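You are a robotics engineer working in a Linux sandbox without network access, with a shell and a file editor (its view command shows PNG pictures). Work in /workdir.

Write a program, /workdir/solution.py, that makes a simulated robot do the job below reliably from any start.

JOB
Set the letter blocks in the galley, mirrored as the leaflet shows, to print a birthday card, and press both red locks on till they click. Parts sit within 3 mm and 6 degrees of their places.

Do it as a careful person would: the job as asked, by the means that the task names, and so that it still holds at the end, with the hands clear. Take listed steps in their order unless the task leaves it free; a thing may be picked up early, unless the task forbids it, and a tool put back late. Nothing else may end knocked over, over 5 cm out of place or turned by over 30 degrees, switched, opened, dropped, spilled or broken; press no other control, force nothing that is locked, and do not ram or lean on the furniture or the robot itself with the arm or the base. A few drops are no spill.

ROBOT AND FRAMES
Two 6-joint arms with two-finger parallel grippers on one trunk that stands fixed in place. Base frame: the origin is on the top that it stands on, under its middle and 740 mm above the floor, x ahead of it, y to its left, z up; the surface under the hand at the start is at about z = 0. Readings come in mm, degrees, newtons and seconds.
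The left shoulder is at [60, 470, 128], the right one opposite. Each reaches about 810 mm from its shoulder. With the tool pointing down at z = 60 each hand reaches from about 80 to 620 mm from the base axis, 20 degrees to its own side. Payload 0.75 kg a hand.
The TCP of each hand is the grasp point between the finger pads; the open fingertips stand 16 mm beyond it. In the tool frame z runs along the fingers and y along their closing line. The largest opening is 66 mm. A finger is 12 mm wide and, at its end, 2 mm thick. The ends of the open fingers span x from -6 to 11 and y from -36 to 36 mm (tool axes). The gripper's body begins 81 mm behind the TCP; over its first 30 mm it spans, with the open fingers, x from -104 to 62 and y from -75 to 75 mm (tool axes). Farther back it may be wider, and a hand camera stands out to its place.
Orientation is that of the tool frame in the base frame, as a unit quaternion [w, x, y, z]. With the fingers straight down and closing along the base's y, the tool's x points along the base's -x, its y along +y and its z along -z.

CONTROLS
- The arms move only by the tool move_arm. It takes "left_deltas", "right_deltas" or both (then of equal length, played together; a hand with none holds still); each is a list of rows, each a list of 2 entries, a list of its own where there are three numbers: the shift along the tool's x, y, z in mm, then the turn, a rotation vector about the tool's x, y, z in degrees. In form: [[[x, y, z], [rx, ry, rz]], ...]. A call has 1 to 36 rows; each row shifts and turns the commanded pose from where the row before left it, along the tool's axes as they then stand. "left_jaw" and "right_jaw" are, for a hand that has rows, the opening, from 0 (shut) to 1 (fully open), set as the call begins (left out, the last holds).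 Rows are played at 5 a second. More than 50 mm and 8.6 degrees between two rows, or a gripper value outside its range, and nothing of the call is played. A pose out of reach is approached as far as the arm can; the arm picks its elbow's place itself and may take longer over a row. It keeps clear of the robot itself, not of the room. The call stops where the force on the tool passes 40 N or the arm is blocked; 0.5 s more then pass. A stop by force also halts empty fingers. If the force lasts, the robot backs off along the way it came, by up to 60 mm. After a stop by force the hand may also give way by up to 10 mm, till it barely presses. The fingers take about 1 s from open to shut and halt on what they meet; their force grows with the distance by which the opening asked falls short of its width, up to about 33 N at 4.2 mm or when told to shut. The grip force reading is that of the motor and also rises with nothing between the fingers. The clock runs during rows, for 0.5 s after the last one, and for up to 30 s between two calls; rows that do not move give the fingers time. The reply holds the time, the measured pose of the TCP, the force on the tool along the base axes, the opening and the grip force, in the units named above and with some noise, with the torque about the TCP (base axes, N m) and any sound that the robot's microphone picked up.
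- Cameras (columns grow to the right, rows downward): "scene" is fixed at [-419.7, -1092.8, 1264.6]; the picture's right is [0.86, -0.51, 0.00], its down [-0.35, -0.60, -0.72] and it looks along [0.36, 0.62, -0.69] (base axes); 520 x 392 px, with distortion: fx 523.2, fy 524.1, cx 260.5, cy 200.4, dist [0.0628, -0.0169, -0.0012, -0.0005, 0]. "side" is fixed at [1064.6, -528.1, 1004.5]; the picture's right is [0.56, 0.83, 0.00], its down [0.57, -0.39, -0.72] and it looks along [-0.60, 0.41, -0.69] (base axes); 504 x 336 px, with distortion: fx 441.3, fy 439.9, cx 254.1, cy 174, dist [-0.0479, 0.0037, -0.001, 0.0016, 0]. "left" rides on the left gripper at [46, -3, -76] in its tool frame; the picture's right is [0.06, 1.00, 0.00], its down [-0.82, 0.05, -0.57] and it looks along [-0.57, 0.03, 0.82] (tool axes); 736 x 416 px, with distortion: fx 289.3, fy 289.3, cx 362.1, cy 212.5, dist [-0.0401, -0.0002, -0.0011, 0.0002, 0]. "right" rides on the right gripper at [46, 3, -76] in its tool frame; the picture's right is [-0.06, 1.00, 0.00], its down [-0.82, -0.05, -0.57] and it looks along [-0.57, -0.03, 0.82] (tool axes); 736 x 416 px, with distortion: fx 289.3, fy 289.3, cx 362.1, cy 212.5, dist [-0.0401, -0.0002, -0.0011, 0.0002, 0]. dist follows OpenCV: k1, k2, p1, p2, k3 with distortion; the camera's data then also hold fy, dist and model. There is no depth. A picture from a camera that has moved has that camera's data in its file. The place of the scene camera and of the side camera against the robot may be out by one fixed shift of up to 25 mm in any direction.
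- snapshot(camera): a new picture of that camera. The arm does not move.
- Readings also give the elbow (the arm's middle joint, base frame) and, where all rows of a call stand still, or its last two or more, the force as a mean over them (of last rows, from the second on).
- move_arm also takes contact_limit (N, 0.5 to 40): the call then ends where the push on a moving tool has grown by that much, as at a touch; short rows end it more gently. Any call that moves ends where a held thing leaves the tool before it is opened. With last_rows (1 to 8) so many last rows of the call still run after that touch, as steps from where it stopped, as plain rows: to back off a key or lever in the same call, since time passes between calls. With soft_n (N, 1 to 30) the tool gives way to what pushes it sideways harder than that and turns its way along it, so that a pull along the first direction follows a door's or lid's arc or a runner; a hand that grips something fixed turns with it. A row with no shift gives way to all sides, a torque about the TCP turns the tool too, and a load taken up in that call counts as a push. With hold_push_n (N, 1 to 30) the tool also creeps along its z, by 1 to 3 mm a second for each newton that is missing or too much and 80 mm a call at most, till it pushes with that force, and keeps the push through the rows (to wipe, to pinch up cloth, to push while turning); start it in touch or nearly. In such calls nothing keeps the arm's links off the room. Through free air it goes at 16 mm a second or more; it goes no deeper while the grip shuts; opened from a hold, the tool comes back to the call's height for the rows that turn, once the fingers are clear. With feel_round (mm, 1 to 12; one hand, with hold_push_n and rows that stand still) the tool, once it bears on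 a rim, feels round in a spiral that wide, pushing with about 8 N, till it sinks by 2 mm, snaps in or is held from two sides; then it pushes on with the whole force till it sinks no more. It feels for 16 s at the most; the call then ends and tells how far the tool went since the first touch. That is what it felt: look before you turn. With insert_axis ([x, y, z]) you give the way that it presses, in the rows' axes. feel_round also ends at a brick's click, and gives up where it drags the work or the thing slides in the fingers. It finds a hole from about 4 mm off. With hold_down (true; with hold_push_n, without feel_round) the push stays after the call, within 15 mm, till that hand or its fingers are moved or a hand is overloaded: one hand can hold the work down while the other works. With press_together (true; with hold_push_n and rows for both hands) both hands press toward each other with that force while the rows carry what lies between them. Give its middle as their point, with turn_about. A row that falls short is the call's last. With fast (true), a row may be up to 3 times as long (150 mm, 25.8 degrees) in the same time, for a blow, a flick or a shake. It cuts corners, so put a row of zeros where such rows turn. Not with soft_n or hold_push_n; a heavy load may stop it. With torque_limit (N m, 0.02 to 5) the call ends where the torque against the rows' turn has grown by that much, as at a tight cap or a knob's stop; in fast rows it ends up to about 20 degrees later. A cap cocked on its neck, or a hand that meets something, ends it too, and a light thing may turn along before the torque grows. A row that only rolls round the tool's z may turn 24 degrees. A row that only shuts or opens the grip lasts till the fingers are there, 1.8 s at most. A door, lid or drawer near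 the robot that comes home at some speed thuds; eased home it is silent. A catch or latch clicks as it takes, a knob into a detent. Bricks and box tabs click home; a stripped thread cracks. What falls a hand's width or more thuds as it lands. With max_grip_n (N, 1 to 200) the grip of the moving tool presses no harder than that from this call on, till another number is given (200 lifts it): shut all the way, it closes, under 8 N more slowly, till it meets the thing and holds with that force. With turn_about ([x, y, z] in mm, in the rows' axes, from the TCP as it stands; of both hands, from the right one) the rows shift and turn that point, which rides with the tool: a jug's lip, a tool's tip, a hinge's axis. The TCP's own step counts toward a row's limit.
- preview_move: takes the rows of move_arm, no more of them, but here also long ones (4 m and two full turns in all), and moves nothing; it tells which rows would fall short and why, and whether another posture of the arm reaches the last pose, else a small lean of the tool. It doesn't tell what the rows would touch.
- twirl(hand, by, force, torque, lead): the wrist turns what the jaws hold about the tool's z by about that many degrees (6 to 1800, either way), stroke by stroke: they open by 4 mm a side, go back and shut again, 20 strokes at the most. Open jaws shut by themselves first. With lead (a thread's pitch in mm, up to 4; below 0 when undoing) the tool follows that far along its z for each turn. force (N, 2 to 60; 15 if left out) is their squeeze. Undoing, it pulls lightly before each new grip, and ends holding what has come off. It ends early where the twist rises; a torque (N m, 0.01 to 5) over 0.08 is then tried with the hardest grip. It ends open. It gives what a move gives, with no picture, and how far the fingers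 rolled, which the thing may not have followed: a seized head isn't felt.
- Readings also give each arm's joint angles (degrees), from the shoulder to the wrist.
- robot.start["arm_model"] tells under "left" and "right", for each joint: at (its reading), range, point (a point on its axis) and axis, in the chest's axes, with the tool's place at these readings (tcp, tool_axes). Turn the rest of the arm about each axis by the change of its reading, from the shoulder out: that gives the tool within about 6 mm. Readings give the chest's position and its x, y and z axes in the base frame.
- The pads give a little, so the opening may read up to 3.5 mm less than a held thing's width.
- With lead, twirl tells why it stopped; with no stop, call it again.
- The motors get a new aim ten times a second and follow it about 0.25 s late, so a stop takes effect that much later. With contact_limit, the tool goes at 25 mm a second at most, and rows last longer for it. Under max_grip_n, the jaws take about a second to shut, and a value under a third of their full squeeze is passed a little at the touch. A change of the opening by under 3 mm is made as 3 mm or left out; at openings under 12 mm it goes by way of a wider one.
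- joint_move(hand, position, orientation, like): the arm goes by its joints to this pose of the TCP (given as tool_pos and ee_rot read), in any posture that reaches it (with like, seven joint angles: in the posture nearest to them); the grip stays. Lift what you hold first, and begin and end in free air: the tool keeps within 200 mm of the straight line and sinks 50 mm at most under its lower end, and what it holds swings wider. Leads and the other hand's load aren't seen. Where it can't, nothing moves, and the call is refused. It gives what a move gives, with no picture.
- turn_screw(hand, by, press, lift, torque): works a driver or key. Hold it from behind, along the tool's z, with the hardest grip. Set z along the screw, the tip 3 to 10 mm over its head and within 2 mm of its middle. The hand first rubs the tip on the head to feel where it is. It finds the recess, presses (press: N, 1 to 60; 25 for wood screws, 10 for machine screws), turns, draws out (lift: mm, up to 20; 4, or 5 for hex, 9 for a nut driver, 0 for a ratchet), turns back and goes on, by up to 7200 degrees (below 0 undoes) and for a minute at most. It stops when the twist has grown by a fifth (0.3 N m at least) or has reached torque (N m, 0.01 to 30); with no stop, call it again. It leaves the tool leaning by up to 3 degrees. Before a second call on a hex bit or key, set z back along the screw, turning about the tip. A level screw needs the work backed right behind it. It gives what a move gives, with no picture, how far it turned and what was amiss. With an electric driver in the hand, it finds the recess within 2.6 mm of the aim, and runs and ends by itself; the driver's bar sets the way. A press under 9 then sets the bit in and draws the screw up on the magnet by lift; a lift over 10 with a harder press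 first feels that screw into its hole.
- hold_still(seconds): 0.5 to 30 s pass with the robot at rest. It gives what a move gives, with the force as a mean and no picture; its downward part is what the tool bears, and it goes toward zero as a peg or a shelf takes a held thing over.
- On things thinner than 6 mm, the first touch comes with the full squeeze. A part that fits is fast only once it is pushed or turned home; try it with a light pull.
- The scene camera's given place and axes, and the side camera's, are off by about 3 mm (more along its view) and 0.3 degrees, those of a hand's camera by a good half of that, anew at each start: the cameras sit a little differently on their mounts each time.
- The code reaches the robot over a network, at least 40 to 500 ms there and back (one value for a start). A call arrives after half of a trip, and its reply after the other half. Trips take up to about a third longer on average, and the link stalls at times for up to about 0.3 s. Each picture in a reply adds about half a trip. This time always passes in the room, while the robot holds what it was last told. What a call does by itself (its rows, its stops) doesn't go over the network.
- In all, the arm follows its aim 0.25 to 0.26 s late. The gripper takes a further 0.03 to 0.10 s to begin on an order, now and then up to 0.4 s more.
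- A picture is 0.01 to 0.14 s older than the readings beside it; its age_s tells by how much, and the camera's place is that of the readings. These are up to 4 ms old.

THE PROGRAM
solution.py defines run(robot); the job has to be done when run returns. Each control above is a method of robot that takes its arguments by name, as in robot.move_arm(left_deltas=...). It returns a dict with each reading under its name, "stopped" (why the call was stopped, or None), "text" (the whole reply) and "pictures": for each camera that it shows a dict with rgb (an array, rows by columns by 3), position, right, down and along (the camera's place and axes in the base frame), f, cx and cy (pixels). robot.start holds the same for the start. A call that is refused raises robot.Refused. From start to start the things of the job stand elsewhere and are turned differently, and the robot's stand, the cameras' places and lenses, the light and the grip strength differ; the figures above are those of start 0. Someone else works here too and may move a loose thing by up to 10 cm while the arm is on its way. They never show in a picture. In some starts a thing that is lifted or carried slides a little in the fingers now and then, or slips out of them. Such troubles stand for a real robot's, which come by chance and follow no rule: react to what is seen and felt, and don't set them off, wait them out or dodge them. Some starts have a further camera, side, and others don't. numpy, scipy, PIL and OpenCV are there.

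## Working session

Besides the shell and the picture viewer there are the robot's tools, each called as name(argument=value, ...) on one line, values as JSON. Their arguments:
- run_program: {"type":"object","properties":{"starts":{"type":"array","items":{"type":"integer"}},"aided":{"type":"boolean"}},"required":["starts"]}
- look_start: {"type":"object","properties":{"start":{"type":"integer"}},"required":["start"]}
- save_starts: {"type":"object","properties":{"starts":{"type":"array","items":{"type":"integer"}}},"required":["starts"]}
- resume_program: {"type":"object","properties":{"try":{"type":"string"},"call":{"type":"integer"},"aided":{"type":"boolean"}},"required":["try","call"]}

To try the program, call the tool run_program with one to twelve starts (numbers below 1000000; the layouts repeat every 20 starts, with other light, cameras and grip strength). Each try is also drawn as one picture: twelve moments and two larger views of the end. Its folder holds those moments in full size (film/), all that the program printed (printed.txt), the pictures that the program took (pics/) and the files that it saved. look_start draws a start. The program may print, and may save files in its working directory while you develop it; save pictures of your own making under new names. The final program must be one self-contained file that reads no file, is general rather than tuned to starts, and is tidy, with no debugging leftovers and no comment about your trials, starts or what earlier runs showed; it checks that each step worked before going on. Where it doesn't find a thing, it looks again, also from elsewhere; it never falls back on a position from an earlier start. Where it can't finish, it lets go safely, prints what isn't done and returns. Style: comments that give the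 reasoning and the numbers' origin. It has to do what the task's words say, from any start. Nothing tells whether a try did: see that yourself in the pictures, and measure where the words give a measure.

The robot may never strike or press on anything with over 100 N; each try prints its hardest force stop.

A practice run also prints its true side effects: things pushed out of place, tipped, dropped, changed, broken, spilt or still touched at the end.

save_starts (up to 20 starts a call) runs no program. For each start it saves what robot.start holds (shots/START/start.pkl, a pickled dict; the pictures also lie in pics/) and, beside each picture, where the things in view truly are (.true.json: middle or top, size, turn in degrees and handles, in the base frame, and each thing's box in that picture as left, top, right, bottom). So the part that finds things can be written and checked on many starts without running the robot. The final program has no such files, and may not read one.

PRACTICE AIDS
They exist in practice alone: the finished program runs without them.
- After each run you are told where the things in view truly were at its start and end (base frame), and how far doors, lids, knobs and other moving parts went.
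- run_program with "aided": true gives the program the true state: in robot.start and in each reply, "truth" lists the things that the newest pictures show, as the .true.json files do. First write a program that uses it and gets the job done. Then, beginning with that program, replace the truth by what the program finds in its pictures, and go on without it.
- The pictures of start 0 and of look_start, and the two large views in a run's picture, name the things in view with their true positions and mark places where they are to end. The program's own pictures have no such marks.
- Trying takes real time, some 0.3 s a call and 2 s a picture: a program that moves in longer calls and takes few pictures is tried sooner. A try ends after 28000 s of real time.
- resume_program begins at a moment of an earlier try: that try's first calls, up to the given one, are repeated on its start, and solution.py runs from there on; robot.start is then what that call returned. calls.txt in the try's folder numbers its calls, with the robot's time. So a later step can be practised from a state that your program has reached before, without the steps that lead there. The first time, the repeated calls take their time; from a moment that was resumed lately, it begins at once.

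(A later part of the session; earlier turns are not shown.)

```bash
cd /workdir; cat src/b_vision.py
```

```text
# ---------------------------------------------------------------------------------------------- pictures

WOOD, RED, SCARLET, INKLESS = range(4)      # a picture's feature layers


class Picture:
    """A hand camera's picture, with its feature layers and the mask of what may be measured."""

    def __init__(self, data):
        self.lens = np.array([[data["f"], 0, data["cx"]], [0, data["fy"], data["cy"]], [0, 0, 1]])
        self.dist = np.array(data["dist"], float)
        axes = np.array([data["right"], data["down"], data["along"]]).T
        self.read = pose(Rotation.from_matrix(axes), data["position"])      # the camera's pose as the motors tell it
        self.rgb = np.asarray(data["rgb"], np.uint8)
        self.free = np.ones(self.rgb.shape[:2], np.uint8)
        r, g, b = cv2.split(cv2.GaussianBlur(self.rgb.astype(np.float32), (0, 0), 0.7))
        # Red less blue tells wood from the grey, white and blue around it, also in shade. A lock has as little green
        # as blue, wood has more. The last layer tells bare wood from the dark letters at any brightness.
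        self.layers = cv2.merge([r - b, r, r - g - 1.5 * np.maximum(g - b, 0),
                                 0.6 * np.log(r + 20) + 2 * (r - b) / (r + b + 20)])

    def project(self, points):
        """Pixels of points in the camera's frame."""
        depth = np.maximum(points[..., 2], 1.0)
        x, y = points[..., 0] / depth, points[..., 1] / depth
        k1, k2, p1, p2, _ = self.dist
        r = np.minimum(x * x + y * y, 4)
        g = 1 + k1 * r + k2 * r * r
        u = np.stack([x * g + 2 * p1 * x * y + p2 * (r + 2 * x * x), y * g + p1 * (r + 2 * y * y) + 2 * p2 * x * y], -1)
        return u * np.diag(self.lens)[:2] + self.lens[:2, 2]

    @staticmethod
    def sample(image, pixels):
        u = pixels.astype(np.float32)
        if u.ndim == 2:
            return cv2.remap(image, u[None, :, 0], u[None, :, 1], cv2.INTER_LINEAR)[0]
        return cv2.remap(image, u[..., 0], u[..., 1], cv2.INTER_LINEAR)

    def plan(self, image, T, xs, ys, z):
        """The image as it falls on the plane at height z of the frame T (given in the camera's frame)."""
        x, y = np.meshgrid(xs, ys)
        return self.sample(image, self.project(apply(T, np.stack([x, y, np.full_like(x, z, float)], -1))))

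    def hide(self, mask, points, margin):
        """Strikes the hull of these points (camera frame) from a mask."""
        if points[:, 2].min() > 10:
            hull = cv2.convexHull(np.round(self.project(points)).astype(np.int32))
            cv2.fillConvexPoly(mask, hull, 0)
            cv2.polylines(mask, [hull], True, 0, 2 * margin + 1)

    def hide_fingers(self, tool, opening, margin):
        """Strikes the fingers, given the tool's pose in the camera's frame, and the picture's border."""
        self.free[:] = 1
        for side in (1, -1):
            outline = np.array([(7.9, 4.4, 16), (7.5, 0, 16), (-1.3, 0, 16), (-13.9, 1, -19), (19, 36, -35)])
            a, b, c, d, e = self.project(apply(tool, (outline + (0, opening / 2, 0)) * (1, side, 1)))
            far = a[0] + side * 900
            polygon = np.array([a, b, c, c + 5 * (d - c), (far, 900), (far, e[1] - 12), e])
            cv2.fillPoly(self.free, [np.round(polygon).astype(np.int32)], 0)
        self.free = cv2.erode(self.free, np.ones((2 * margin + 1,) * 2, np.uint8), borderValue=0)


# ---------------------------------------------------------------------------------------------- edge models
# A model takes the camera's place in the thing's frame and gives rows of: a point on an edge, the edge's
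# direction, the direction in which the layer falls off across it, and the layer.

def outline_edges(polygon, z, step, inset, layer):
    rows = []
    polygon = np.array(polygon, float)
    for a, b in zip(polygon, np.roll(polygon, -1, 0)):
        length = np.linalg.norm(b - a)
        d = (b - a) / length
        spare = min(inset, length / 2)
        n = max(1, round((length - 2 * spare) / step))
        for s in spare + (length - 2 * spare) * (np.arange(n) + 0.5) / n:
            rows.append([*(a + d * s), z, *d, 0, d[1], -d[0], 0, layer])
    return np.array(rows)


def facing(edges, eye):
    return np.sum(edges[:, 6:9] * (eye - edges[:, :3]), 1) > 0


GALLEY_EDGES = outline_edges(GALLEY_OUTLINE, RAIL_TOP, 2.0, 1.0, WOOD)
GLYPH_EDGES = {k: np.vstack([outline_edges(c, BLOCK_TOP, 1.0, 0.8, RED) for c in GLYPHS[k]]) for k in GLYPHS}
BODY_EDGES = {k: outline_edges(corners(k)[:4, :2], BODY_TOP, 1.0, 1.5, WOOD) for k in GLYPHS}


def galley_edges(_eye):
    return GALLEY_EDGES


def block_edges(letter, eye, body=True):
    """Where a wall faces the camera, the colour changes at its foot, not at its top."""
    glyph, box = GLYPH_EDGES[letter].copy(), BODY_EDGES[letter].copy()
    glyph[facing(glyph, eye), 2] = BODY_TOP
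    glyph[:, 6:9] *= -1
    box[facing(box, eye), 2] = 0
    return np.vstack([glyph, box]) if body else glyph


def lock_edges(eye):
    """The cylinder's silhouette: the far side of its top, the near side of its foot and the two lines between."""
    radius = LOCK_RADIUS - 0.45         # flutes, rounded edges and blur make it look this much slimmer
    a = np.radians(np.arange(0, 360, 5.0))
    out = np.c_[np.cos(a), np.sin(a), 0 * a]
    rim = np.c_[radius * out, np.cross([0, 0, 1], out), out, np.full(len(a), SCARLET)]
    wall = facing(rim, eye)
    rim[:, 2] = np.where(wall, 0 if eye[2] > 0 else LOCK_TOP, LOCK_TOP if eye[2] > LOCK_TOP else 0)
    distance = math.hypot(eye[0], eye[1])
    if distance < 1.5 * LOCK_RADIUS:
        return rim
    sides = []
    for sign in (1, -1):
        b = math.atan2(eye[1], eye[0]) + sign * math.acos(radius / distance)
        n = np.array([math.cos(b), math.sin(b), 0])
        sides += [[*(radius * n + (0, 0, z)), 0, 0, 1, *n, SCARLET] for z in np.arange(2, LOCK_TOP - 1, 1.5)]
    return np.vstack([rim, sides])


def part_edges(kind, body=True):
    return lock_edges if kind == LOCK else lambda eye: block_edges(kind, eye, body)


@dataclass
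class Fit:
    T: np.ndarray           # the thing in the camera's frame
    cov: np.ndarray
    edges: np.ndarray
    seen: np.ndarray        # the edge points in view
    good: np.ndarray        # those that the picture bears out

    @property
    def quality(self):
        """The share borne out; a thing that is mostly hidden can't score high."""
        return self.good.sum() / max(self.seen.sum(), 40)


def find_edges(picture, mask, T, edges, reach):
    """Looks across each edge, up to reach pixels either way, for the strongest step near it."""
    points = edges[:, :3]
    u = picture.project(apply(T, points))
    along = unit(picture.project(apply(T, points + 0.1 * edges[:, 3:6])) - u)
    across = np.c_[along[:, 1], -along[:, 0]]
    across *= np.sign(np.sum(across * (picture.project(apply(T, points + 0.1 * edges[:, 6:9])) - u), 1))[:, None]
    steps = np.arange(-reach - 1, reach + 1.01, 0.5)
    line = u[:, None] + steps[None, :, None] * across[:, None]
    i = np.arange(len(edges))
    profile = sum(picture.sample(picture.layers, line + k * along[:, None]) for k in (-1, 0, 1)) / 3
    profile = profile[i, :, edges[:, 9].astype(int)]
    fall, steps = profile[:, :-2] - profile[:, 2:], steps[1:-1]
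    peak = (fall[:, 1:-1] >= fall[:, :-2]) & (fall[:, 1:-1] > fall[:, 2:])
    score = np.where(peak, fall[:, 1:-1] * np.exp(-0.5 * (steps[1:-1] / reach) ** 2), 0)
    k = score.argmax(1) + 1
    a, b, c = fall[i, k - 1], fall[i, k], fall[i, k + 1]
    offset = steps[k] + 0.25 * (a - c) / np.minimum(a - 2 * b + c, -1e-6)
    seen = (picture.sample(mask, u) > 0) & (apply(T, points)[:, 2] > 20)
    found = seen & (score.max(1) > 0) & (b > 3)          # 3 grey levels a pixel stand clear of the grain
    return u, across, offset, seen, found


NUDGES = [twist(0.01 * e) for e in np.eye(6)]


def fit_edges(picture, model, prior, cov, reaches, start=None, mask=None):
    """The pose that best agrees with the picture's edges and with a prior pose of covariance cov.

    Blur makes bright areas a little wider; that is fitted along, for each layer."""
    mask = picture.free if mask is None else mask
    T = prior if start is None else start
    weight = np.eye(9) / 0.25 ** 2
    weight[:6, :6] = np.linalg.inv(cov)
    x = np.zeros(9)
    for reach in reaches:
        edges = model(inverse(T)[:3, 3])
        u, across, offset, seen, found = find_edges(picture, mask, T, edges, reach)
        J = np.stack([np.sum((picture.project(apply(T @ n, edges[:, :3])) - u) * across, 1) / 0.01 for n in NUDGES]
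                     + [edges[:, 9] == layer for layer in (WOOD, RED, SCARLET)], 1)
        off_prior = np.r_[untwist(inverse(prior) @ T), 0, 0, 0]
        x[:6] = 0
        for scale in np.geomspace(reach, max(0.5, reach / 5), 5):
            w = found / (1 + ((offset - J @ x) / scale) ** 2) ** 2 / max(0.6, reach / 3) ** 2
            H = J.T @ (J * w[:, None]) + weight
            x = np.linalg.solve(H, J.T @ (w * offset) - weight @ off_prior)
        T = T @ twist(x[:6])
    return Fit(T, np.linalg.inv(H)[:6, :6], edges, seen, found & (abs(offset - J @ x) < 1))


def spread(*sigmas):
    return np.diag(np.square(np.array(sigmas, float)))


def pixels_per_mm(picture, T):
    return picture.lens[0, 0] / max(T[2, 3], 50)


# ---------------------------------------------------------------------------------------------- searching

def galley_template(step, angle):
    """+1 on the galley's wood, -1 in its channels and in a band round it."""
    half = round(152 / step)
    layers = np.zeros((2, 2 * half + 1, 2 * half + 1), np.uint8)
    for layer, polygon in zip(layers, (GALLEY_OUTLINE, [(-134, -70), (134, -70), (134, 70), (-134, 70)])):
        points = np.array(polygon) @ turn(Z, angle)[:2, :2].T / step + half
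        cv2.fillPoly(layer, [np.round(points * 16).astype(np.int32)], 1, shift=4)
    return 2 * layers[0].astype(np.float32) - layers[1]


def galley_wood(picture):
    """+1 for reddish-brown, -1 for anything else; 0 where hidden, and on the blocks' yellower wood."""
    r, g, b = cv2.split(picture.rgb.astype(np.float32))
    brown = (r - b > 0.25 * (r + 10)) & (g - b > 0.1 * (r - b))
    return np.where(brown, g - b < 0.58 * (r - b), -1.0).astype(np.float32) * picture.free


def search_galley(pictures, cameras, centre, radius, angles, step):
    """The best-matching galley poses, one for each angle, from the pictures laid together on the rails' plane."""
    span = np.arange(-radius - 152, radius + 152 + step / 2, step)
    xs, ys = centre[0] + span, centre[1] + span
    total = weight = 0
    for picture, camera in zip(pictures, cameras):
        view = picture.plan(galley_wood(picture), inverse(camera), xs, ys, RAIL_TOP)
        total, weight = total + view, weight + abs(view)
    mosaic = (total / np.maximum(weight, 1)).astype(np.float32)
    found = []
    for angle in angles:
        template = galley_template(step, angle)
        _, score, _, (i, j) = cv2.minMaxLoc(cv2.matchTemplate(mosaic, template, cv2.TM_CCORR))
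        half = len(template) // 2
        found.append((score * step ** 2, shift(xs[i + half], ys[j + half]) @ turn(Z, angle)))
    return sorted(found, key=lambda f: -f[0])


class LetterMatcher:
    """Correlates round patches of a top view with every letter at every tenth degree."""
    STEP, RADIUS = 1.5, 14      # mm a pixel, pixels

    def __init__(self):
        span = np.arange(-self.RADIUS, self.RADIUS + 1)
        i, j = np.meshgrid(span, span)
        inside = np.hypot(i, j) <= self.RADIUS
        self.i, self.j = i[inside], j[inside]
        self.keys, patterns, masks = [], [], []
        for letter, contours in GLYPHS.items():
            drawing = np.ones((256, 256), np.float32)       # 4 pixels a millimetre
            cv2.fillPoly(drawing, [np.round(np.array(c) * 4 + 128).astype(np.int32) for c in contours], 0)
            drawing = cv2.GaussianBlur(drawing, (0, 0), 3.5)
            for angle in range(0, 180 if letter in SYMMETRIC else 360, 10):
                p = np.c_[self.i, self.j] * self.STEP @ turn(Z, angle)[:2, :2]
                mask = np.all(abs(p) < size(letter)[:2] / 2, 1)
                pattern = Picture.sample(drawing, p * 4 + 128)
                self.keys.append((letter, angle))
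                patterns.append(unit((pattern - pattern[mask].mean()) * mask))
                masks.append(mask)
        self.patterns, self.masks = np.float32(patterns).T, np.float32(masks).T
        bare = np.maximum(self.patterns, 0)
        self.bare = bare / bare.sum(0)

    def scores(self, view, tan, rows, columns):
        """Faint patterns score low, and so do those that aren't tan round the letter."""
        around = rows[:, None] + self.j, columns[:, None] + self.i
        patches = view[around] - view[around].mean(1, keepdims=True)
        count = self.masks.sum(0)
        variance = np.square(patches) @ self.masks - np.square(patches @ self.masks) / count
        match = patches @ self.patterns / np.sqrt(variance + 0.015 * count)
        return match * np.minimum(1, np.float32(tan[around]) @ self.bare / 0.7)


MATCHER = LetterMatcher()


def peaks(scores, places, least, distance):
    """Indices of the best scores, no two of them closer than distance."""
    kept = []
    for k in np.argsort(-scores):
        if scores[k] < least:
            break
        if all(np.linalg.norm(places[k] - places[other]) > distance for other in kept):
            kept.append(k)
    return kept


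def disc_mean(view, radius):
    n = math.ceil(radius)
    disc = np.float32(np.hypot(*np.mgrid[-n:n + 1, -n:n + 1]) <= radius)
    return cv2.filter2D(np.float32(view), -1, disc / disc.sum(), borderType=cv2.BORDER_CONSTANT)


def reaches_for(picture, T, error):
    """Search widths in pixels that close in from an error in millimetres."""
    return np.geomspace(max(3.0, error * pixels_per_mm(picture, T)), 2, 4)


def search_parts(picture, T, x_range, y_range, cov, mask=None, kinds=None):
    """Blocks and locks that stand upright near z = 0 of the frame T (given in the camera's frame): (kind, fit, score)."""
    mask = picture.free if mask is None else mask
    step, border = MATCHER.STEP, MATCHER.RADIUS + 1
    xs, ys = (np.arange(low - border * step, high + border * step, step) for low, high in (x_range, y_range))
    blur = max(0.3, 0.5 * pixels_per_mm(picture, T @ shift(np.mean(x_range), np.mean(y_range))))
    layers = cv2.GaussianBlur(picture.layers, (0, 0), blur)
    inner = np.zeros((len(ys), len(xs)), bool)
    inner[border:-border, border:-border] = True
    found = []

    def refine(kind, row, column, angle, score):
        guess = T @ shift(xs[column], ys[row]) @ turn(Z, angle)
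        fit = fit_edges(picture, part_edges(kind), guess, cov, reaches_for(picture, guess, 2.5), mask=mask)
        return kind, fit, score + fit.quality

    letters = [k for k in kinds or GLYPHS if k != LOCK]
    if letters:
        view = picture.plan(layers, T, xs, ys, BLOCK_TOP - 1)
        visible = picture.plan(mask, T, xs, ys, BLOCK_TOP - 1)
        tan = view[..., WOOD] > 0.22 * (view[..., RED] + 10)
        rows, columns = np.nonzero(inner & (disc_mean(tan, 12) > 0.1) & (disc_mean(visible, 10) > 0.97))
        if len(rows):
            scores = MATCHER.scores(view[..., INKLESS], tan, rows, columns)
            scores[:, [letter not in letters for letter, _ in MATCHER.keys]] = -1
            places = np.c_[rows, columns] * step
            for k in peaks(scores.max(1), places, 0.55, 14):
                # Similar letters peak at slightly different places: try the best few that differ.
                near = np.nonzero(np.linalg.norm(places - places[k], axis=1) < 5)[0]
                best = scores[near].max(0)
                trials = []
                for t in np.argsort(-best):
                    letter, angle = MATCHER.keys[t]
                    if len(trials) == 3 or best[t] < best.max() - 0.2:
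                        break
                    if all(letter != l or abs((angle - a + 180) % 360 - 180) > 40 for l, a, _ in trials):
                        trials.append((letter, angle, t))
                found.append(max((refine(l, rows[n], columns[n], a, best[t]) for l, a, t in trials
                                  for n in [near[scores[near, t].argmax()]]), key=lambda f: f[2]))
    if kinds is None or LOCK in kinds:
        # A lock is red both where its top and where its foot would be.
        red = np.float32(layers[..., SCARLET] > 0.3 * (layers[..., RED] + 25))
        cover = sum(disc_mean(picture.plan(red, T, xs, ys, z), LOCK_RADIUS / step) for z in (0, LOCK_TOP)) / 2
        cover *= inner & (picture.plan(mask, T, xs, ys, LOCK_TOP) > 0)
        rows, columns = np.nonzero((cover > 0.7) & (cover == cv2.dilate(cover, np.ones((9, 9)))))
        for k in peaks(cover[rows, columns], np.c_[rows, columns] * step, 0.7, 22)[:8]:
            found.append(refine(LOCK, rows[k], columns[k], 0, cover[rows[k], columns[k]]))
    # A letter's stroke passes for an I; of two finds that overlap only the better one stands.
    found = [f for f in found if f[1].quality > 0.66 and f[2] > 1.42]
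    places = np.array([(inverse(T) @ fit.T)[:2, 3] for _, fit, _ in found])
    return [found[k] for k in peaks(np.array([f[2] for f in found]), places, 0, 16)]


def finger_offset(pictures, tool):
    """How far the open fingers lie from where the camera's given place puts them (tool frame).

    They are black and stay put in the picture, so the brightest value of each pixel shows them cleanly."""
    picture = pictures[0]
    light = cv2.GaussianBlur(np.max([p.rgb.mean(2) for p in pictures], 0).astype(np.float32), (0, 0), 0.7)
    points, normals = [], []
    for side in (1, -1):
        for a, b, n in (((14.1, 22.6, -19.1), (7.9, 4.4, 16), 14), ((7.5, 0, 16), (-1.3, 0, 16), 8),
                        ((-1.3, 0, 16), (-13.9, 3.4, -19.1), 14)):
            line = (np.linspace(a, b, n + 4)[2:-2] + (0, FULL_OPENING / 2, 0)) * (1, side, 1)
            d = unit(np.diff(picture.project(apply(tool, line[[0, -1]])), axis=0)[0])
            points.append(line)
            normals.append(np.tile(side * np.array([-d[1], d[0]]), (n, 1)))
    points, normals = np.vstack(points), np.vstack(normals)
    offset = np.zeros(3)
    for step, width in ((1.0, 2.5), (0.5, 1.5), (0.2, 1.0), (0.07, 0.8)):
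        n = 6 if step == 1 else 3
        trials = offset + step * np.array(list(itertools.product(range(-n, n + 1), repeat=3)))
        u = picture.project(apply(tool, trials[:, None] + points))
        outside, inside = (picture.sample(light, u + s * width * normals) for s in (1, -1))
        offset = trials[np.sum((outside - inside) / (outside + inside + 40), 1).argmax()]
    return offset


def leaflet_plane(pictures, cameras):
    """The leaflet as x = a + b y + c z, from print matched between pictures and triangulated; None if not seen."""
    sift, matcher, views, cloud = cv2.SIFT_create(), cv2.BFMatcher(), [], [np.zeros((0, 3))]
    for picture, camera in zip(pictures, cameras):
        keys, codes = sift.detectAndCompute(cv2.cvtColor(picture.rgb, cv2.COLOR_RGB2GRAY), picture.free)
        if len(keys) > 10:
            u = cv2.undistortPoints(np.array([k.pt for k in keys])[:, None], picture.lens, picture.dist)[:, 0]
            views.append((camera[:3, 3], unit(np.c_[u, np.ones(len(u))] @ camera[:3, :3].T), codes))
    for (a, rays_a, codes_a), (b, rays_b, codes_b) in itertools.combinations(views, 2):
        pairs = [m for m, n in matcher.knnMatch(codes_a, codes_b, k=2) if m.distance < 0.75 * n.distance]
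        u, v = rays_a[[m.queryIdx for m in pairs]], rays_b[[m.trainIdx for m in pairs]]
        cos = np.sum(u * v, 1)
        s = (u @ (b - a) - cos * (v @ (b - a))) / (1 - cos * cos + 1e-9)
        t = cos * s - v @ (b - a)
        on_a, on_b = a + u * s[:, None], b + v * t[:, None]
        cloud.append(on_a[(np.linalg.norm(on_a - on_b, axis=1) < 2) & (cos < 0.99) & (s > 50) & (t > 50)])
    cloud = np.vstack(cloud)
    cloud = cloud[(cloud[:, 2] > 35) & (cloud[:, 0] > 300) & (cloud[:, 0] < 800)]       # above the parts, on the table
    if len(cloud) < 25:
        return None
    A, random, best = np.c_[np.ones(len(cloud)), cloud[:, 1:]], np.random.default_rng(0), np.zeros(len(cloud), bool)
    for _ in range(400):
        three = random.choice(len(cloud), 3, replace=False)
        plane = np.linalg.lstsq(A[three], cloud[three, 0], rcond=None)[0]
        on = abs(A @ plane - cloud[:, 0]) < 3
        if on.sum() > best.sum() and abs(plane[1]) < 0.5 and 0.1 < plane[2] < 1.2:
            best = on
    return np.linalg.lstsq(A[best], cloud[best, 0], rcond=None)[0] if best.sum() >= 25 else None
```

```bash
cd /workdir; cat src/c_robot.py src/d_plan.py
```

```text
# ---------------------------------------------------------------------------------------------- the robot's errors

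class Setback(Exception):
    """A step didn't work out; it can be tried again."""


class Impasse(Exception):
    """The job can't be finished."""


class Calibration:
    """A Kalman filter over each arm's errors and the galley's place.

    An arm has six joint offsets, four sags under its own weight and six errors of the camera's mount."""
    ARM_SIGMAS = [1.5, 1.5, 1.5, 3, 3, 3] + [0.5] * 4 + [0.4] * 3 + [0.25] * 3
    UNMODELLED = spread(0.3, 0.3, 0.3, 0.1, 0.1, 0.1)       # of the tool's pose, from one posture to the next
    FIRST = dict(left=0, right=16)

    def __init__(self):
        self.x = np.zeros(35)
        self.P = spread(*self.ARM_SIGMAS * 2, 0, 0, 0)
        self.mounts = {}

    def errors(self, hand, q, x=None):
        e = (self.x if x is None else x)[self.FIRST[hand]:]
        upper, fore, wrist = levers(q)
        return e[:6] + (0, -e[6] * upper - e[7] * fore, e[8] * fore, 0, e[9] * wrist, 0)

    def tool(self, hand, q, x=None):
        """Where the tool truly is at these motor angles."""
        return forward(hand, q + self.errors(hand, q, x))

    def motors(self, hand, T):
        q = joints(hand, T)
        return q - self.errors(hand, q - self.errors(hand, q))

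    def mount(self, hand, x=None):
        """The camera in the tool's frame."""
        first = self.FIRST[hand]
        return twist((self.x if x is None else x)[first + 10:first + 16]) @ self.mounts[hand]

    def camera(self, hand, q, x=None):
        return self.tool(hand, q, x) @ self.mount(hand, x)

    def galley(self, x=None):
        x = self.x if x is None else x
        return shift(x[32], x[33]) @ turn(Z, x[34])

    def shift_fingers(self, hand, offset):
        first = self.FIRST[hand]
        self.x[first + 10:first + 13] = -offset

    def place_galley(self, T):
        self.x[32:] = T[0, 3], T[1, 3], heading(T)
        self.P[32:] = self.P[:, 32:] = 0
        self.loosen_galley(30, 10)

    def loosen_galley(self, distance, angle):
        self.P[32:, 32:] += spread(distance, distance, angle)

    def forget(self, hand):
        """Keeps the estimates but not the confidence in them, for a second pass over the same pictures."""
        own = slice(self.FIRST[hand], self.FIRST[hand] + 16)
        self.P[own] = self.P[:, own] = 0
        self.P[own, own] = spread(*self.ARM_SIGMAS)

    def expect(self, hand, q):
        """The galley in the camera's frame, its derivatives by the state, and its covariance."""
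        def seen(x):
            return inverse(self.camera(hand, q, x)) @ self.galley(x)
        T, H, first = seen(self.x), np.zeros((6, 35)), self.FIRST[hand]
        for i in [*range(first, first + 16), 32, 33, 34]:
            H[:, i] = untwist(inverse(T) @ seen(self.x + 0.01 * (np.arange(35) == i))) / 0.01
        by_tool = H[:, first + 10:first + 16]
        return T, H, H @ self.P @ H.T + by_tool @ self.UNMODELLED @ by_tool.T

    def update(self, expected, H, cov, fit):
        """Takes in a fit that had this expectation as its prior."""
        gain = self.P @ H.T @ np.linalg.inv(cov)
        self.x = self.x + gain @ untwist(inverse(expected) @ fit.T)
        self.P = self.P - gain @ (cov - fit.cov) @ gain.T


# ---------------------------------------------------------------------------------------------- moving an arm

class Arm:
    """Moves one arm to true poses.

    A joint stays short of its aim by its sag and, against its way, by its friction: both are added to the aim."""
    FRICTION = np.array([0.27, 0.55, 0.48, 0.15, 0.11, 0.32])       # aim less reading, half the gap between the two ways
    STILL = [[0.0, 0.0, 0.0], [0.0, 0.0, 0.0]]

    def __init__(self, robot, hand, calibration):
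        self.robot, self.hand, self.calibration = robot, hand, calibration
        self.side = 1 if hand == "left" else -1
        self.posture = list(robot.start[hand + "_joint angles"])
        self.bias = np.zeros(6)
        self.clicks = 0
        self.note(robot.start)
        self.aim, self.aim_known = forward(hand, self.q), False
        calibration.mounts[hand] = inverse(self.aim) @ Picture(robot.snapshot(camera=hand)["pictures"][hand]).read

    def note(self, reply):
        w, *xyz = reply[self.hand + "_ee_rot"]
        self.q = joints(self.hand, pose(Rotation.from_quat([*xyz, w]), reply[self.hand + "_tool_pos"]))
        self.opening = reply[self.hand + "_gripper_width"]
        self.push = reply[self.hand + "_wrist_force"][Z]
        self.listen(reply)

    def listen(self, reply):
        self.clicks += bool(re.search(r"heard:.*(snap|click)", reply["text"]))

    @property
    def tool(self):
        return self.calibration.tool(self.hand, self.q)

    def snapshot(self):
        reply = self.robot.snapshot(camera=self.hand)
        self.listen(reply)
        picture = Picture(reply["pictures"][self.hand])
        self.q = picture.q = joints(self.hand, picture.read @ inverse(self.calibration.mounts[self.hand]))
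        picture.hand = self.hand
        picture.hide_fingers(inverse(self.calibration.mount(self.hand)), self.opening, 3)
        return picture

    def sag(self, q):
        upper, fore, wrist = levers(q)
        return self.bias + (0, 0.55 * (upper + fore) + 0.4 * wrist, -0.68 * fore - 0.4 * wrist, 0, -0.3 * wrist, 0)

    def aims(self, path):
        """The poses to command so that the motors follow this path of joint angles."""
        steps = np.diff(path, axis=0)
        ways = np.sign(steps) * (np.abs(steps) > 0.03)
        return [forward(self.hand, q + self.sag(q) + way * self.FRICTION) for q, way in zip(path, [ways[0], *ways])]

    def rows(self, poses):
        rows = []
        for a, b in zip([self.aim] + poses, poses):
            step = untwist(inverse(a) @ b)
            n = math.ceil(max(np.linalg.norm(step[:3]) / 48, np.linalg.norm(step[3:]) / 8.4, 1e-9))     # a row's limits
            parts = [a @ twist(step * k / n) for k in range(n + 1)]
            rows += [untwist(inverse(c) @ d).reshape(2, 3).tolist() for c, d in zip(parts, parts[1:])]
        return rows

    def play(self, poses, opening=None, rest=0, **options):
        """Commands these poses in turn; tells whether the robot went through with it."""
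        rows = self.rows(poses) + [self.STILL] * rest
        if opening is not None:
            options[self.hand + "_jaw"] = min(1.0, opening / FULL_OPENING)
        self.aim = poses[-1] if poses else self.aim
        for first in range(0, len(rows), 36):
            reply = self.robot.move_arm(**{self.hand + "_deltas": rows[first:first + 36]}, **options)
            self.note(reply)
            if reply["stopped"] or "out of reach" in reply["text"]:
                log("STOPPED", reply["stopped"], [l for l in reply["text"].split("\n") if "reach" in l])   #D
                self.aim, self.aim_known = forward(self.hand, self.q), False
                return False
        return True

    def jump(self, T):
        """Commands a pose outright, in free air; after that the aim is known again."""
        q = self.calibration.motors(self.hand, T)
        self.aim, self.aim_known = forward(self.hand, q + self.sag(q)), True
        x, y, z, w = Rotation.from_matrix(self.aim[:3, :3]).as_quat().tolist()
        like = [q[0], 78.8 - q[1], 0.0, q[2] + 11.2, *q[3:]]       # the robot counts two joints from other zeros
        self.note(self.robot.joint_move(hand=self.hand, position=self.aim[:3, 3].tolist(), orientation=[w, x, y, z],
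                                        like=[float(a) for a in like]))

    def route(self, poses, step=35):
        path = [self.q]
        for T in poses:
            path += joint_path(self.hand, path[-1], self.calibration.motors(self.hand, T), step)[1:]
        return path

    def can_follow(self, path):
        poses = self.aims(path)
        poses = poses[::-1][::math.ceil(len(poses) / 36)][::-1]
        rows = [untwist(inverse(a) @ b).reshape(2, 3).tolist() for a, b in zip([self.aim] + poses, poses)]
        return "fall short" not in self.robot.preview_move(**{self.hand + "_deltas": rows})["text"]

    def follow(self, path, opening=None, free=True):
        """Drives the motors along the path. In free air, what they then miss tells how the sag is misjudged."""
        done = self.play(self.aims(path), opening)
        if done and free:
            moved = np.abs(path[-1] - path[-2]) > 0.15
            self.bias += 0.25 * moved * np.clip(path[-1] - self.q, -0.6, 0.6)
        return done

    def move(self, T, opening=None, step=35, free=True):
        return self.follow(self.route([T], step), opening, free)

    def steer(self, held, goal, free=True, step=5):
        """A short move of a frame that rides with the tool.

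        The big joints stick and then jump by millimetres. So the wrist does what it can, and the shoulder the
        height, as long as that leaves the frame within 1.5 degrees of straight."""
        def miss(q):
            return untwist(inverse(goal) @ self.calibration.tool(self.hand, q) @ held)
        q, level_enough = self.q.copy(), abs(miss(self.q)[2]) < 1.2
        active = [3, 4, 5] if level_enough else [1, 3, 4, 5]
        used = [0, 1, 5] if level_enough else [0, 1, 2, 5]
        for _ in range(2):
            J = np.stack([(miss(q + 0.01 * np.eye(6)[j]) - miss(q)) / 0.01 for j in active], 1)
            q[active] -= np.linalg.lstsq(J[used], miss(q)[used], rcond=1e-4)[0]
        if np.hypot(*miss(q)[3:5]) > 1.5 or np.abs(q - self.q).max() > 6:
            return self.move(goal @ inverse(held), step=step, free=free)
        n = math.ceil(max(np.linalg.norm(miss(self.q)[:3]) / step, 1))
        return self.follow(list(np.linspace(self.q, q, n + 1)), free=free)

    def settle(self, held, goal, across, upright, tries=4):
        """Steers until the frame is within these distances of the goal; returns what it misses by."""
        for k in range(tries + 1):
            miss = untwist(inverse(goal) @ self.tool @ held)
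            log("    settle", k, miss)   #D
            if k == tries or (np.all(np.abs(miss[:2]) < across) and abs(miss[2]) < upright
                              and np.abs(miss[3:]).max() < 1.6):
                return miss
            self.steer(held, goal)

    def lower(self, held, goal):
        """Lowers a frame to the goal, or until it bears on something; returns how far above the goal it stays.

        The force readings are mostly friction. But the arm gives about 0.6 N a millimetre, so a step that is aimed
        from where the arm is can't press harder than 5 N."""
        def height():
            return (inverse(goal) @ self.tool @ held)[2, 3]
        step = 5
        for _ in range(20):
            before = height()
            if before < 1 or step > 8:
                break
            self.steer(held, goal @ shift(z=before - step), free=False, step=3)
            step = 5 if before - height() > 1 else step + 3         # a joint may only have stuck: try once more
        return height()

    def press(self):
        """Presses straight down, about 2.5 N harder at each step, until it clicks; tells whether it did.

        It gives up where the fingers slide, or just short of the 40 N at which the robot stops by itself."""
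        clicks, start = self.clicks, self.tool[2, 3]
        for _ in range(25):
            if not self.play([shift(z=-4) @ self.aim]) or self.clicks > clicks:
                break
            log("    press", self.push, self.tool[2, 3] - start)   #D
            if self.push > 36 or start - self.tool[2, 3] > 6:
                break
        self.relax()
        return self.clicks > clicks

    def relax(self):
        """Stops pressing: aims at where the arm is."""
        for _ in range(2):      # it springs back a little as it is unloaded
            easy = forward(self.hand, self.q + self.sag(self.q))
            far = np.linalg.norm((easy - self.aim)[:3, 3]) > 12
            self.play([easy])
            if not far:
                break

    def grip(self, opening):
        self.play([], opening, rest=1)
        for _ in range(3):      # the fingers may begin late
            if abs(self.opening - opening) < 2:
                break
            before = self.opening
            self.play([], rest=1)
            if abs(self.opening - before) < 0.3:
                break


# ---------------------------------------------------------------------------------------------- choosing grasps

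CARRY = 48.0            # a carried part's underside: 17 mm over a lock on a tray, and no far drop if it slips
GRIP_HEIGHT = 11.5      # fingertips over a part's underside: they stay 3.5 mm over the rails
# The gripper's outline in the tool frame: body, camera, wrist and open fingers.
GRIPPER = np.array([(x, s * y, z) for s in (1, -1) for x, y, z in
                    [(-104, 35, -81), (-104, 35, -111), (-25, 75, -81), (25, 75, -81), (62, 35, -68), (62, 35, -111),
                     (40, 40, -200), (-40, 40, -200), (0, 56, -19), (0, 36, 16)]], float)
# A finger's inner and outer corners, y counted from its pad, at four heights over its tip.
FINGER = np.array([(x, y, 16 - h) for h in (0, 6, 12, 18) for x in np.linspace(-1.3 - 0.36 * h, 7.9 + 0.18 * h, 3)
                   for y in (0, 2.2 + 0.26 * h, 4.4 + 0.52 * h)])


@dataclass(eq=False)
class Part:
    kind: str
    T: np.ndarray           # in the base frame
    score: float = 0.0


@dataclass(eq=False)
class Place:
    kind: str
    name: str
    T: np.ndarray           # in the galley's frame
    before: "Place"         # its neighbour on the stop's side, or None
    last: bool = False      # whether the lock comes next
    found: np.ndarray = None        # where its part was last seen, once that is set
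    clicked: bool = False

    @property
    def done(self):
        return self.found is not None and (self.kind != LOCK or self.clicked)

    def suits(self, T):
        """Whether a part seen at T sits well: the job allows 3 mm and 6 degrees, and a lock needs its 1.2 mm gap."""
        miss = untwist(inverse(self.T) @ T)
        if self.kind == LOCK:
            return np.hypot(*miss[:2]) < 3 and miss[Z] < 6
        return (np.hypot(*miss[:2]) < 2.2 and miss[Z] < 3 and np.linalg.norm(miss[3:]) < 5
                and not (self.last and miss[X] < -1))


@dataclass
class Plan:
    cost: float
    hand: str
    part: Part
    facing: np.ndarray      # which of the part's look-alike poses is meant, in its frame
    grasp: np.ndarray       # the tool in that pose's frame
    opening: float
    stopover: np.ndarray = None     # where to put the part down, if it can't go straight to its place


def list_places():
    """All places in the leaflet's order: the two words, then the locks."""
    blocks, locks = [], []
    for word, y, x, pin in LINES:
        before = None
        for n, letter in enumerate(word):
            before = Place(letter, f"{letter}, letter {n + 1} of {word}", shift(x - WIDTH[letter] / 2, y, FLOOR), before,
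                           n == len(word) - 1)
            blocks.append(before)
            x -= WIDTH[letter] + LETTER_GAP
        locks.append(Place(LOCK, f"the lock of {word}", shift(pin, y, FLOOR), before))
    return blocks + locks


def look_alikes(kind):
    return [turn(Z, a) for a in (range(0, 360, 30) if kind == LOCK else (0, 180) if kind in SYMMETRIC else (0,))]


def grasp_pose(kind, spin, lean):
    """The tool in the part's frame. Unspun, it holds a block by its ends, so that the fingers are over the rails.

    Leaning about the closing line keeps the part upright. The I is narrower than a finger and is held
    off-centre, away from its neighbour."""
    aside = -2.0 if kind == "I" and spin % 180 == 0 else 0
    return shift(aside, 0, GRIP_HEIGHT) @ turn(Z, spin) @ turn(Y, lean) @ DOWN @ shift(*-TIP)


def at_height(T, z):
    T = T.copy()
    T[..., 2, 3] = z
    return T


def ramp(value, easy, limit):
    """0 where a value is easy, rising to 1 at its limit, and infinite beyond."""
    t = np.maximum((value - easy) / (limit - easy), 0)
    return np.where(t > 1, np.inf, t * t)


def finger_room(tool, opening, parts):
    """The fingers' least distance from these parts on their way straight down to the tool pose."""
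    points = apply(tool, np.vstack([(FINGER + (0, opening / 2, 0)) * (1, side, 1) for side in (1, -1)]))
    room = 50.0
    for part in parts:
        if apart(part.T, tool) < 90:
            box = apply(part.T, corners(part.kind))
            low = points[points[:, 2] < box[:, 2].max() + 1]
            hull = cv2.convexHull(np.float32(box[:, :2]))
            room = min([room] + [-cv2.pointPolygonTest(hull, (float(x), float(y)), True) for x, y, _ in low])
    return room


class Planner:
    SPINS, LEANS = (0, 180, 90, 270), (0, 8, -8, 16, -16, 24, -24, 32, -32)
    STOPOVER_COST = 2.0

    def __init__(self, calibration):
        self.calibration = calibration
        self.leaflet = np.array([400.0, 0, 0.5])        # until it is seen, taken to stand right behind the galley
        self.free_spots = np.zeros((0, 2))

    def clearances(self, tools):
        """The gripper's distance from the leaflet, from the mast at the origin and from the nearer shoulder's axis."""
        x, y, z = np.moveaxis(np.einsum("...ij,nj->...ni", tools[..., :3, :3], GRIPPER) + tools[..., None, :3, 3], -1, 0)
        a, b, c = self.leaflet
        return (((a + b * y + c * z - x) / math.sqrt(1 + b * b + c * c)).min(-1), np.hypot(x, y).min(-1),
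                np.hypot(x - SHOULDERS["left"][0], abs(y) - SHOULDERS["left"][1]).min(-1))

    def keeps_clear(self, tools):
        """Whether a path stays 15 mm off the leaflet, or at least as far off as its ends are."""
        leaflet = self.clearances(tools)[0]
        return leaflet.min() >= min(15, leaflet[0] - 1, leaflet[-1] - 1)

    def strain(self, hand, tools):
        """How awkward tool poses are for an arm; infinite where it can't take them."""
        first = Calibration.FIRST[hand]
        true = joints(hand, tools)
        q = true - self.calibration.x[first:first + 6]
        leaflet, mast, shoulder = self.clearances(tools)
        return (2 * ramp(np.minimum(q, true)[..., 2], 55, 22)       # a straight elbow makes the tool wander
                + ramp(q[..., 4], 105, 122) + ramp(q[..., 4], 40, 20) + ramp(abs(q[..., 3]), 50, 80)
                + ramp(abs(q[..., 5]), 150, 168) + ramp(q[..., 2], 140, 160)
                + 2 * ramp(leaflet, 25, 6) + ramp(mast, 70, 45) + 4 * ramp(shoulder, 125, 70))

    def visit(self, hand, poses, grasps):
        """The strain of having a part at each pose, and over it, with each grasp."""
        poses, grasps = np.array(poses)[:, None], np.array(grasps)
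        return np.maximum(self.strain(hand, poses @ grasps), self.strain(hand, at_height(poses, CARRY) @ grasps))

    def plans(self, part, place, others, neighbours):
        """The ways to take a part to its place, the easiest first."""
        kind = part.kind
        ways = [(spin, lean) for spin in self.SPINS[:2 if kind == LOCK else 4] for lean in self.LEANS]
        grasps = [grasp_pose(kind, spin, lean) for spin, lean in ways]
        leaning = np.array([(lean / 32) ** 2 for _, lean in ways])
        target = self.calibration.galley() @ place.T
        snug = [np.inf if spin % 180 else 0.15 * max(0, 2 - finger_room(target @ g, size(kind)[1] + 4, neighbours))
                for (spin, _), g in zip(ways, grasps)]
        setting = {hand: self.visit(hand, [target], grasps)[0] + snug + leaning for hand in SHOULDERS}
        picks = []
        for hand in SHOULDERS:
            strain = self.visit(hand, [part.T @ f for f in look_alikes(kind)], grasps)
            for i, k in zip(*np.nonzero(np.isfinite(strain))):
                facing, width = look_alikes(kind)[i], size(kind)[0 if ways[k][0] % 180 else 1]
                # 7 mm a side forgives any miss; 4 mm gets between close neighbours.
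                crowding, opening = min((cost + 3 * ramp(finger_room(part.T @ facing @ grasps[k], width + 2 * gap, others),
                                                         4, -3), width + 2 * gap) for gap, cost in ((7, 0), (4, 0.3)))
                picks.append((k, Plan(0.6 * strain[i, k] + crowding, hand, part, facing, grasps[k], opening)))
        plans = [Plan(**{**vars(p), "cost": p.cost + setting[p.hand][k]}) for k, p in picks]
        if min([p.cost for p in plans] + [np.inf]) > self.STOPOVER_COST:
            plans += self.stopovers(picks, grasps, leaning, setting, others)
        return sorted((p for p in plans if np.isfinite(p.cost)), key=lambda p: p.cost)

    def stopovers(self, picks, grasps, leaning, setting, others):
        """Plans that put the part on the bare table, to be taken again the other way round or by the other hand."""
        spots = [shift(x, y) @ turn(Z, angle) for x, y in self.free_spots
                 if all(apart(shift(x, y), other.T) > 60 for other in others) for angle in range(0, 360, 30)]
        if not spots:
            return []
        there = {hand: 0.6 * self.visit(hand, spots, grasps) for hand in SHOULDERS}
        onward = np.min([(there[hand] + setting[hand]).min(1) for hand in SHOULDERS], 0)
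        plans = []
        for k, pick in picks:
            rest = there[pick.hand][:, k] + onward
            cost = pick.cost + 0.5 * leaning[k] + rest.min() + self.STOPOVER_COST
            plans.append(Plan(**{**vars(pick), "cost": cost, "stopover": spots[rest.argmin()]}))
        return plans
```

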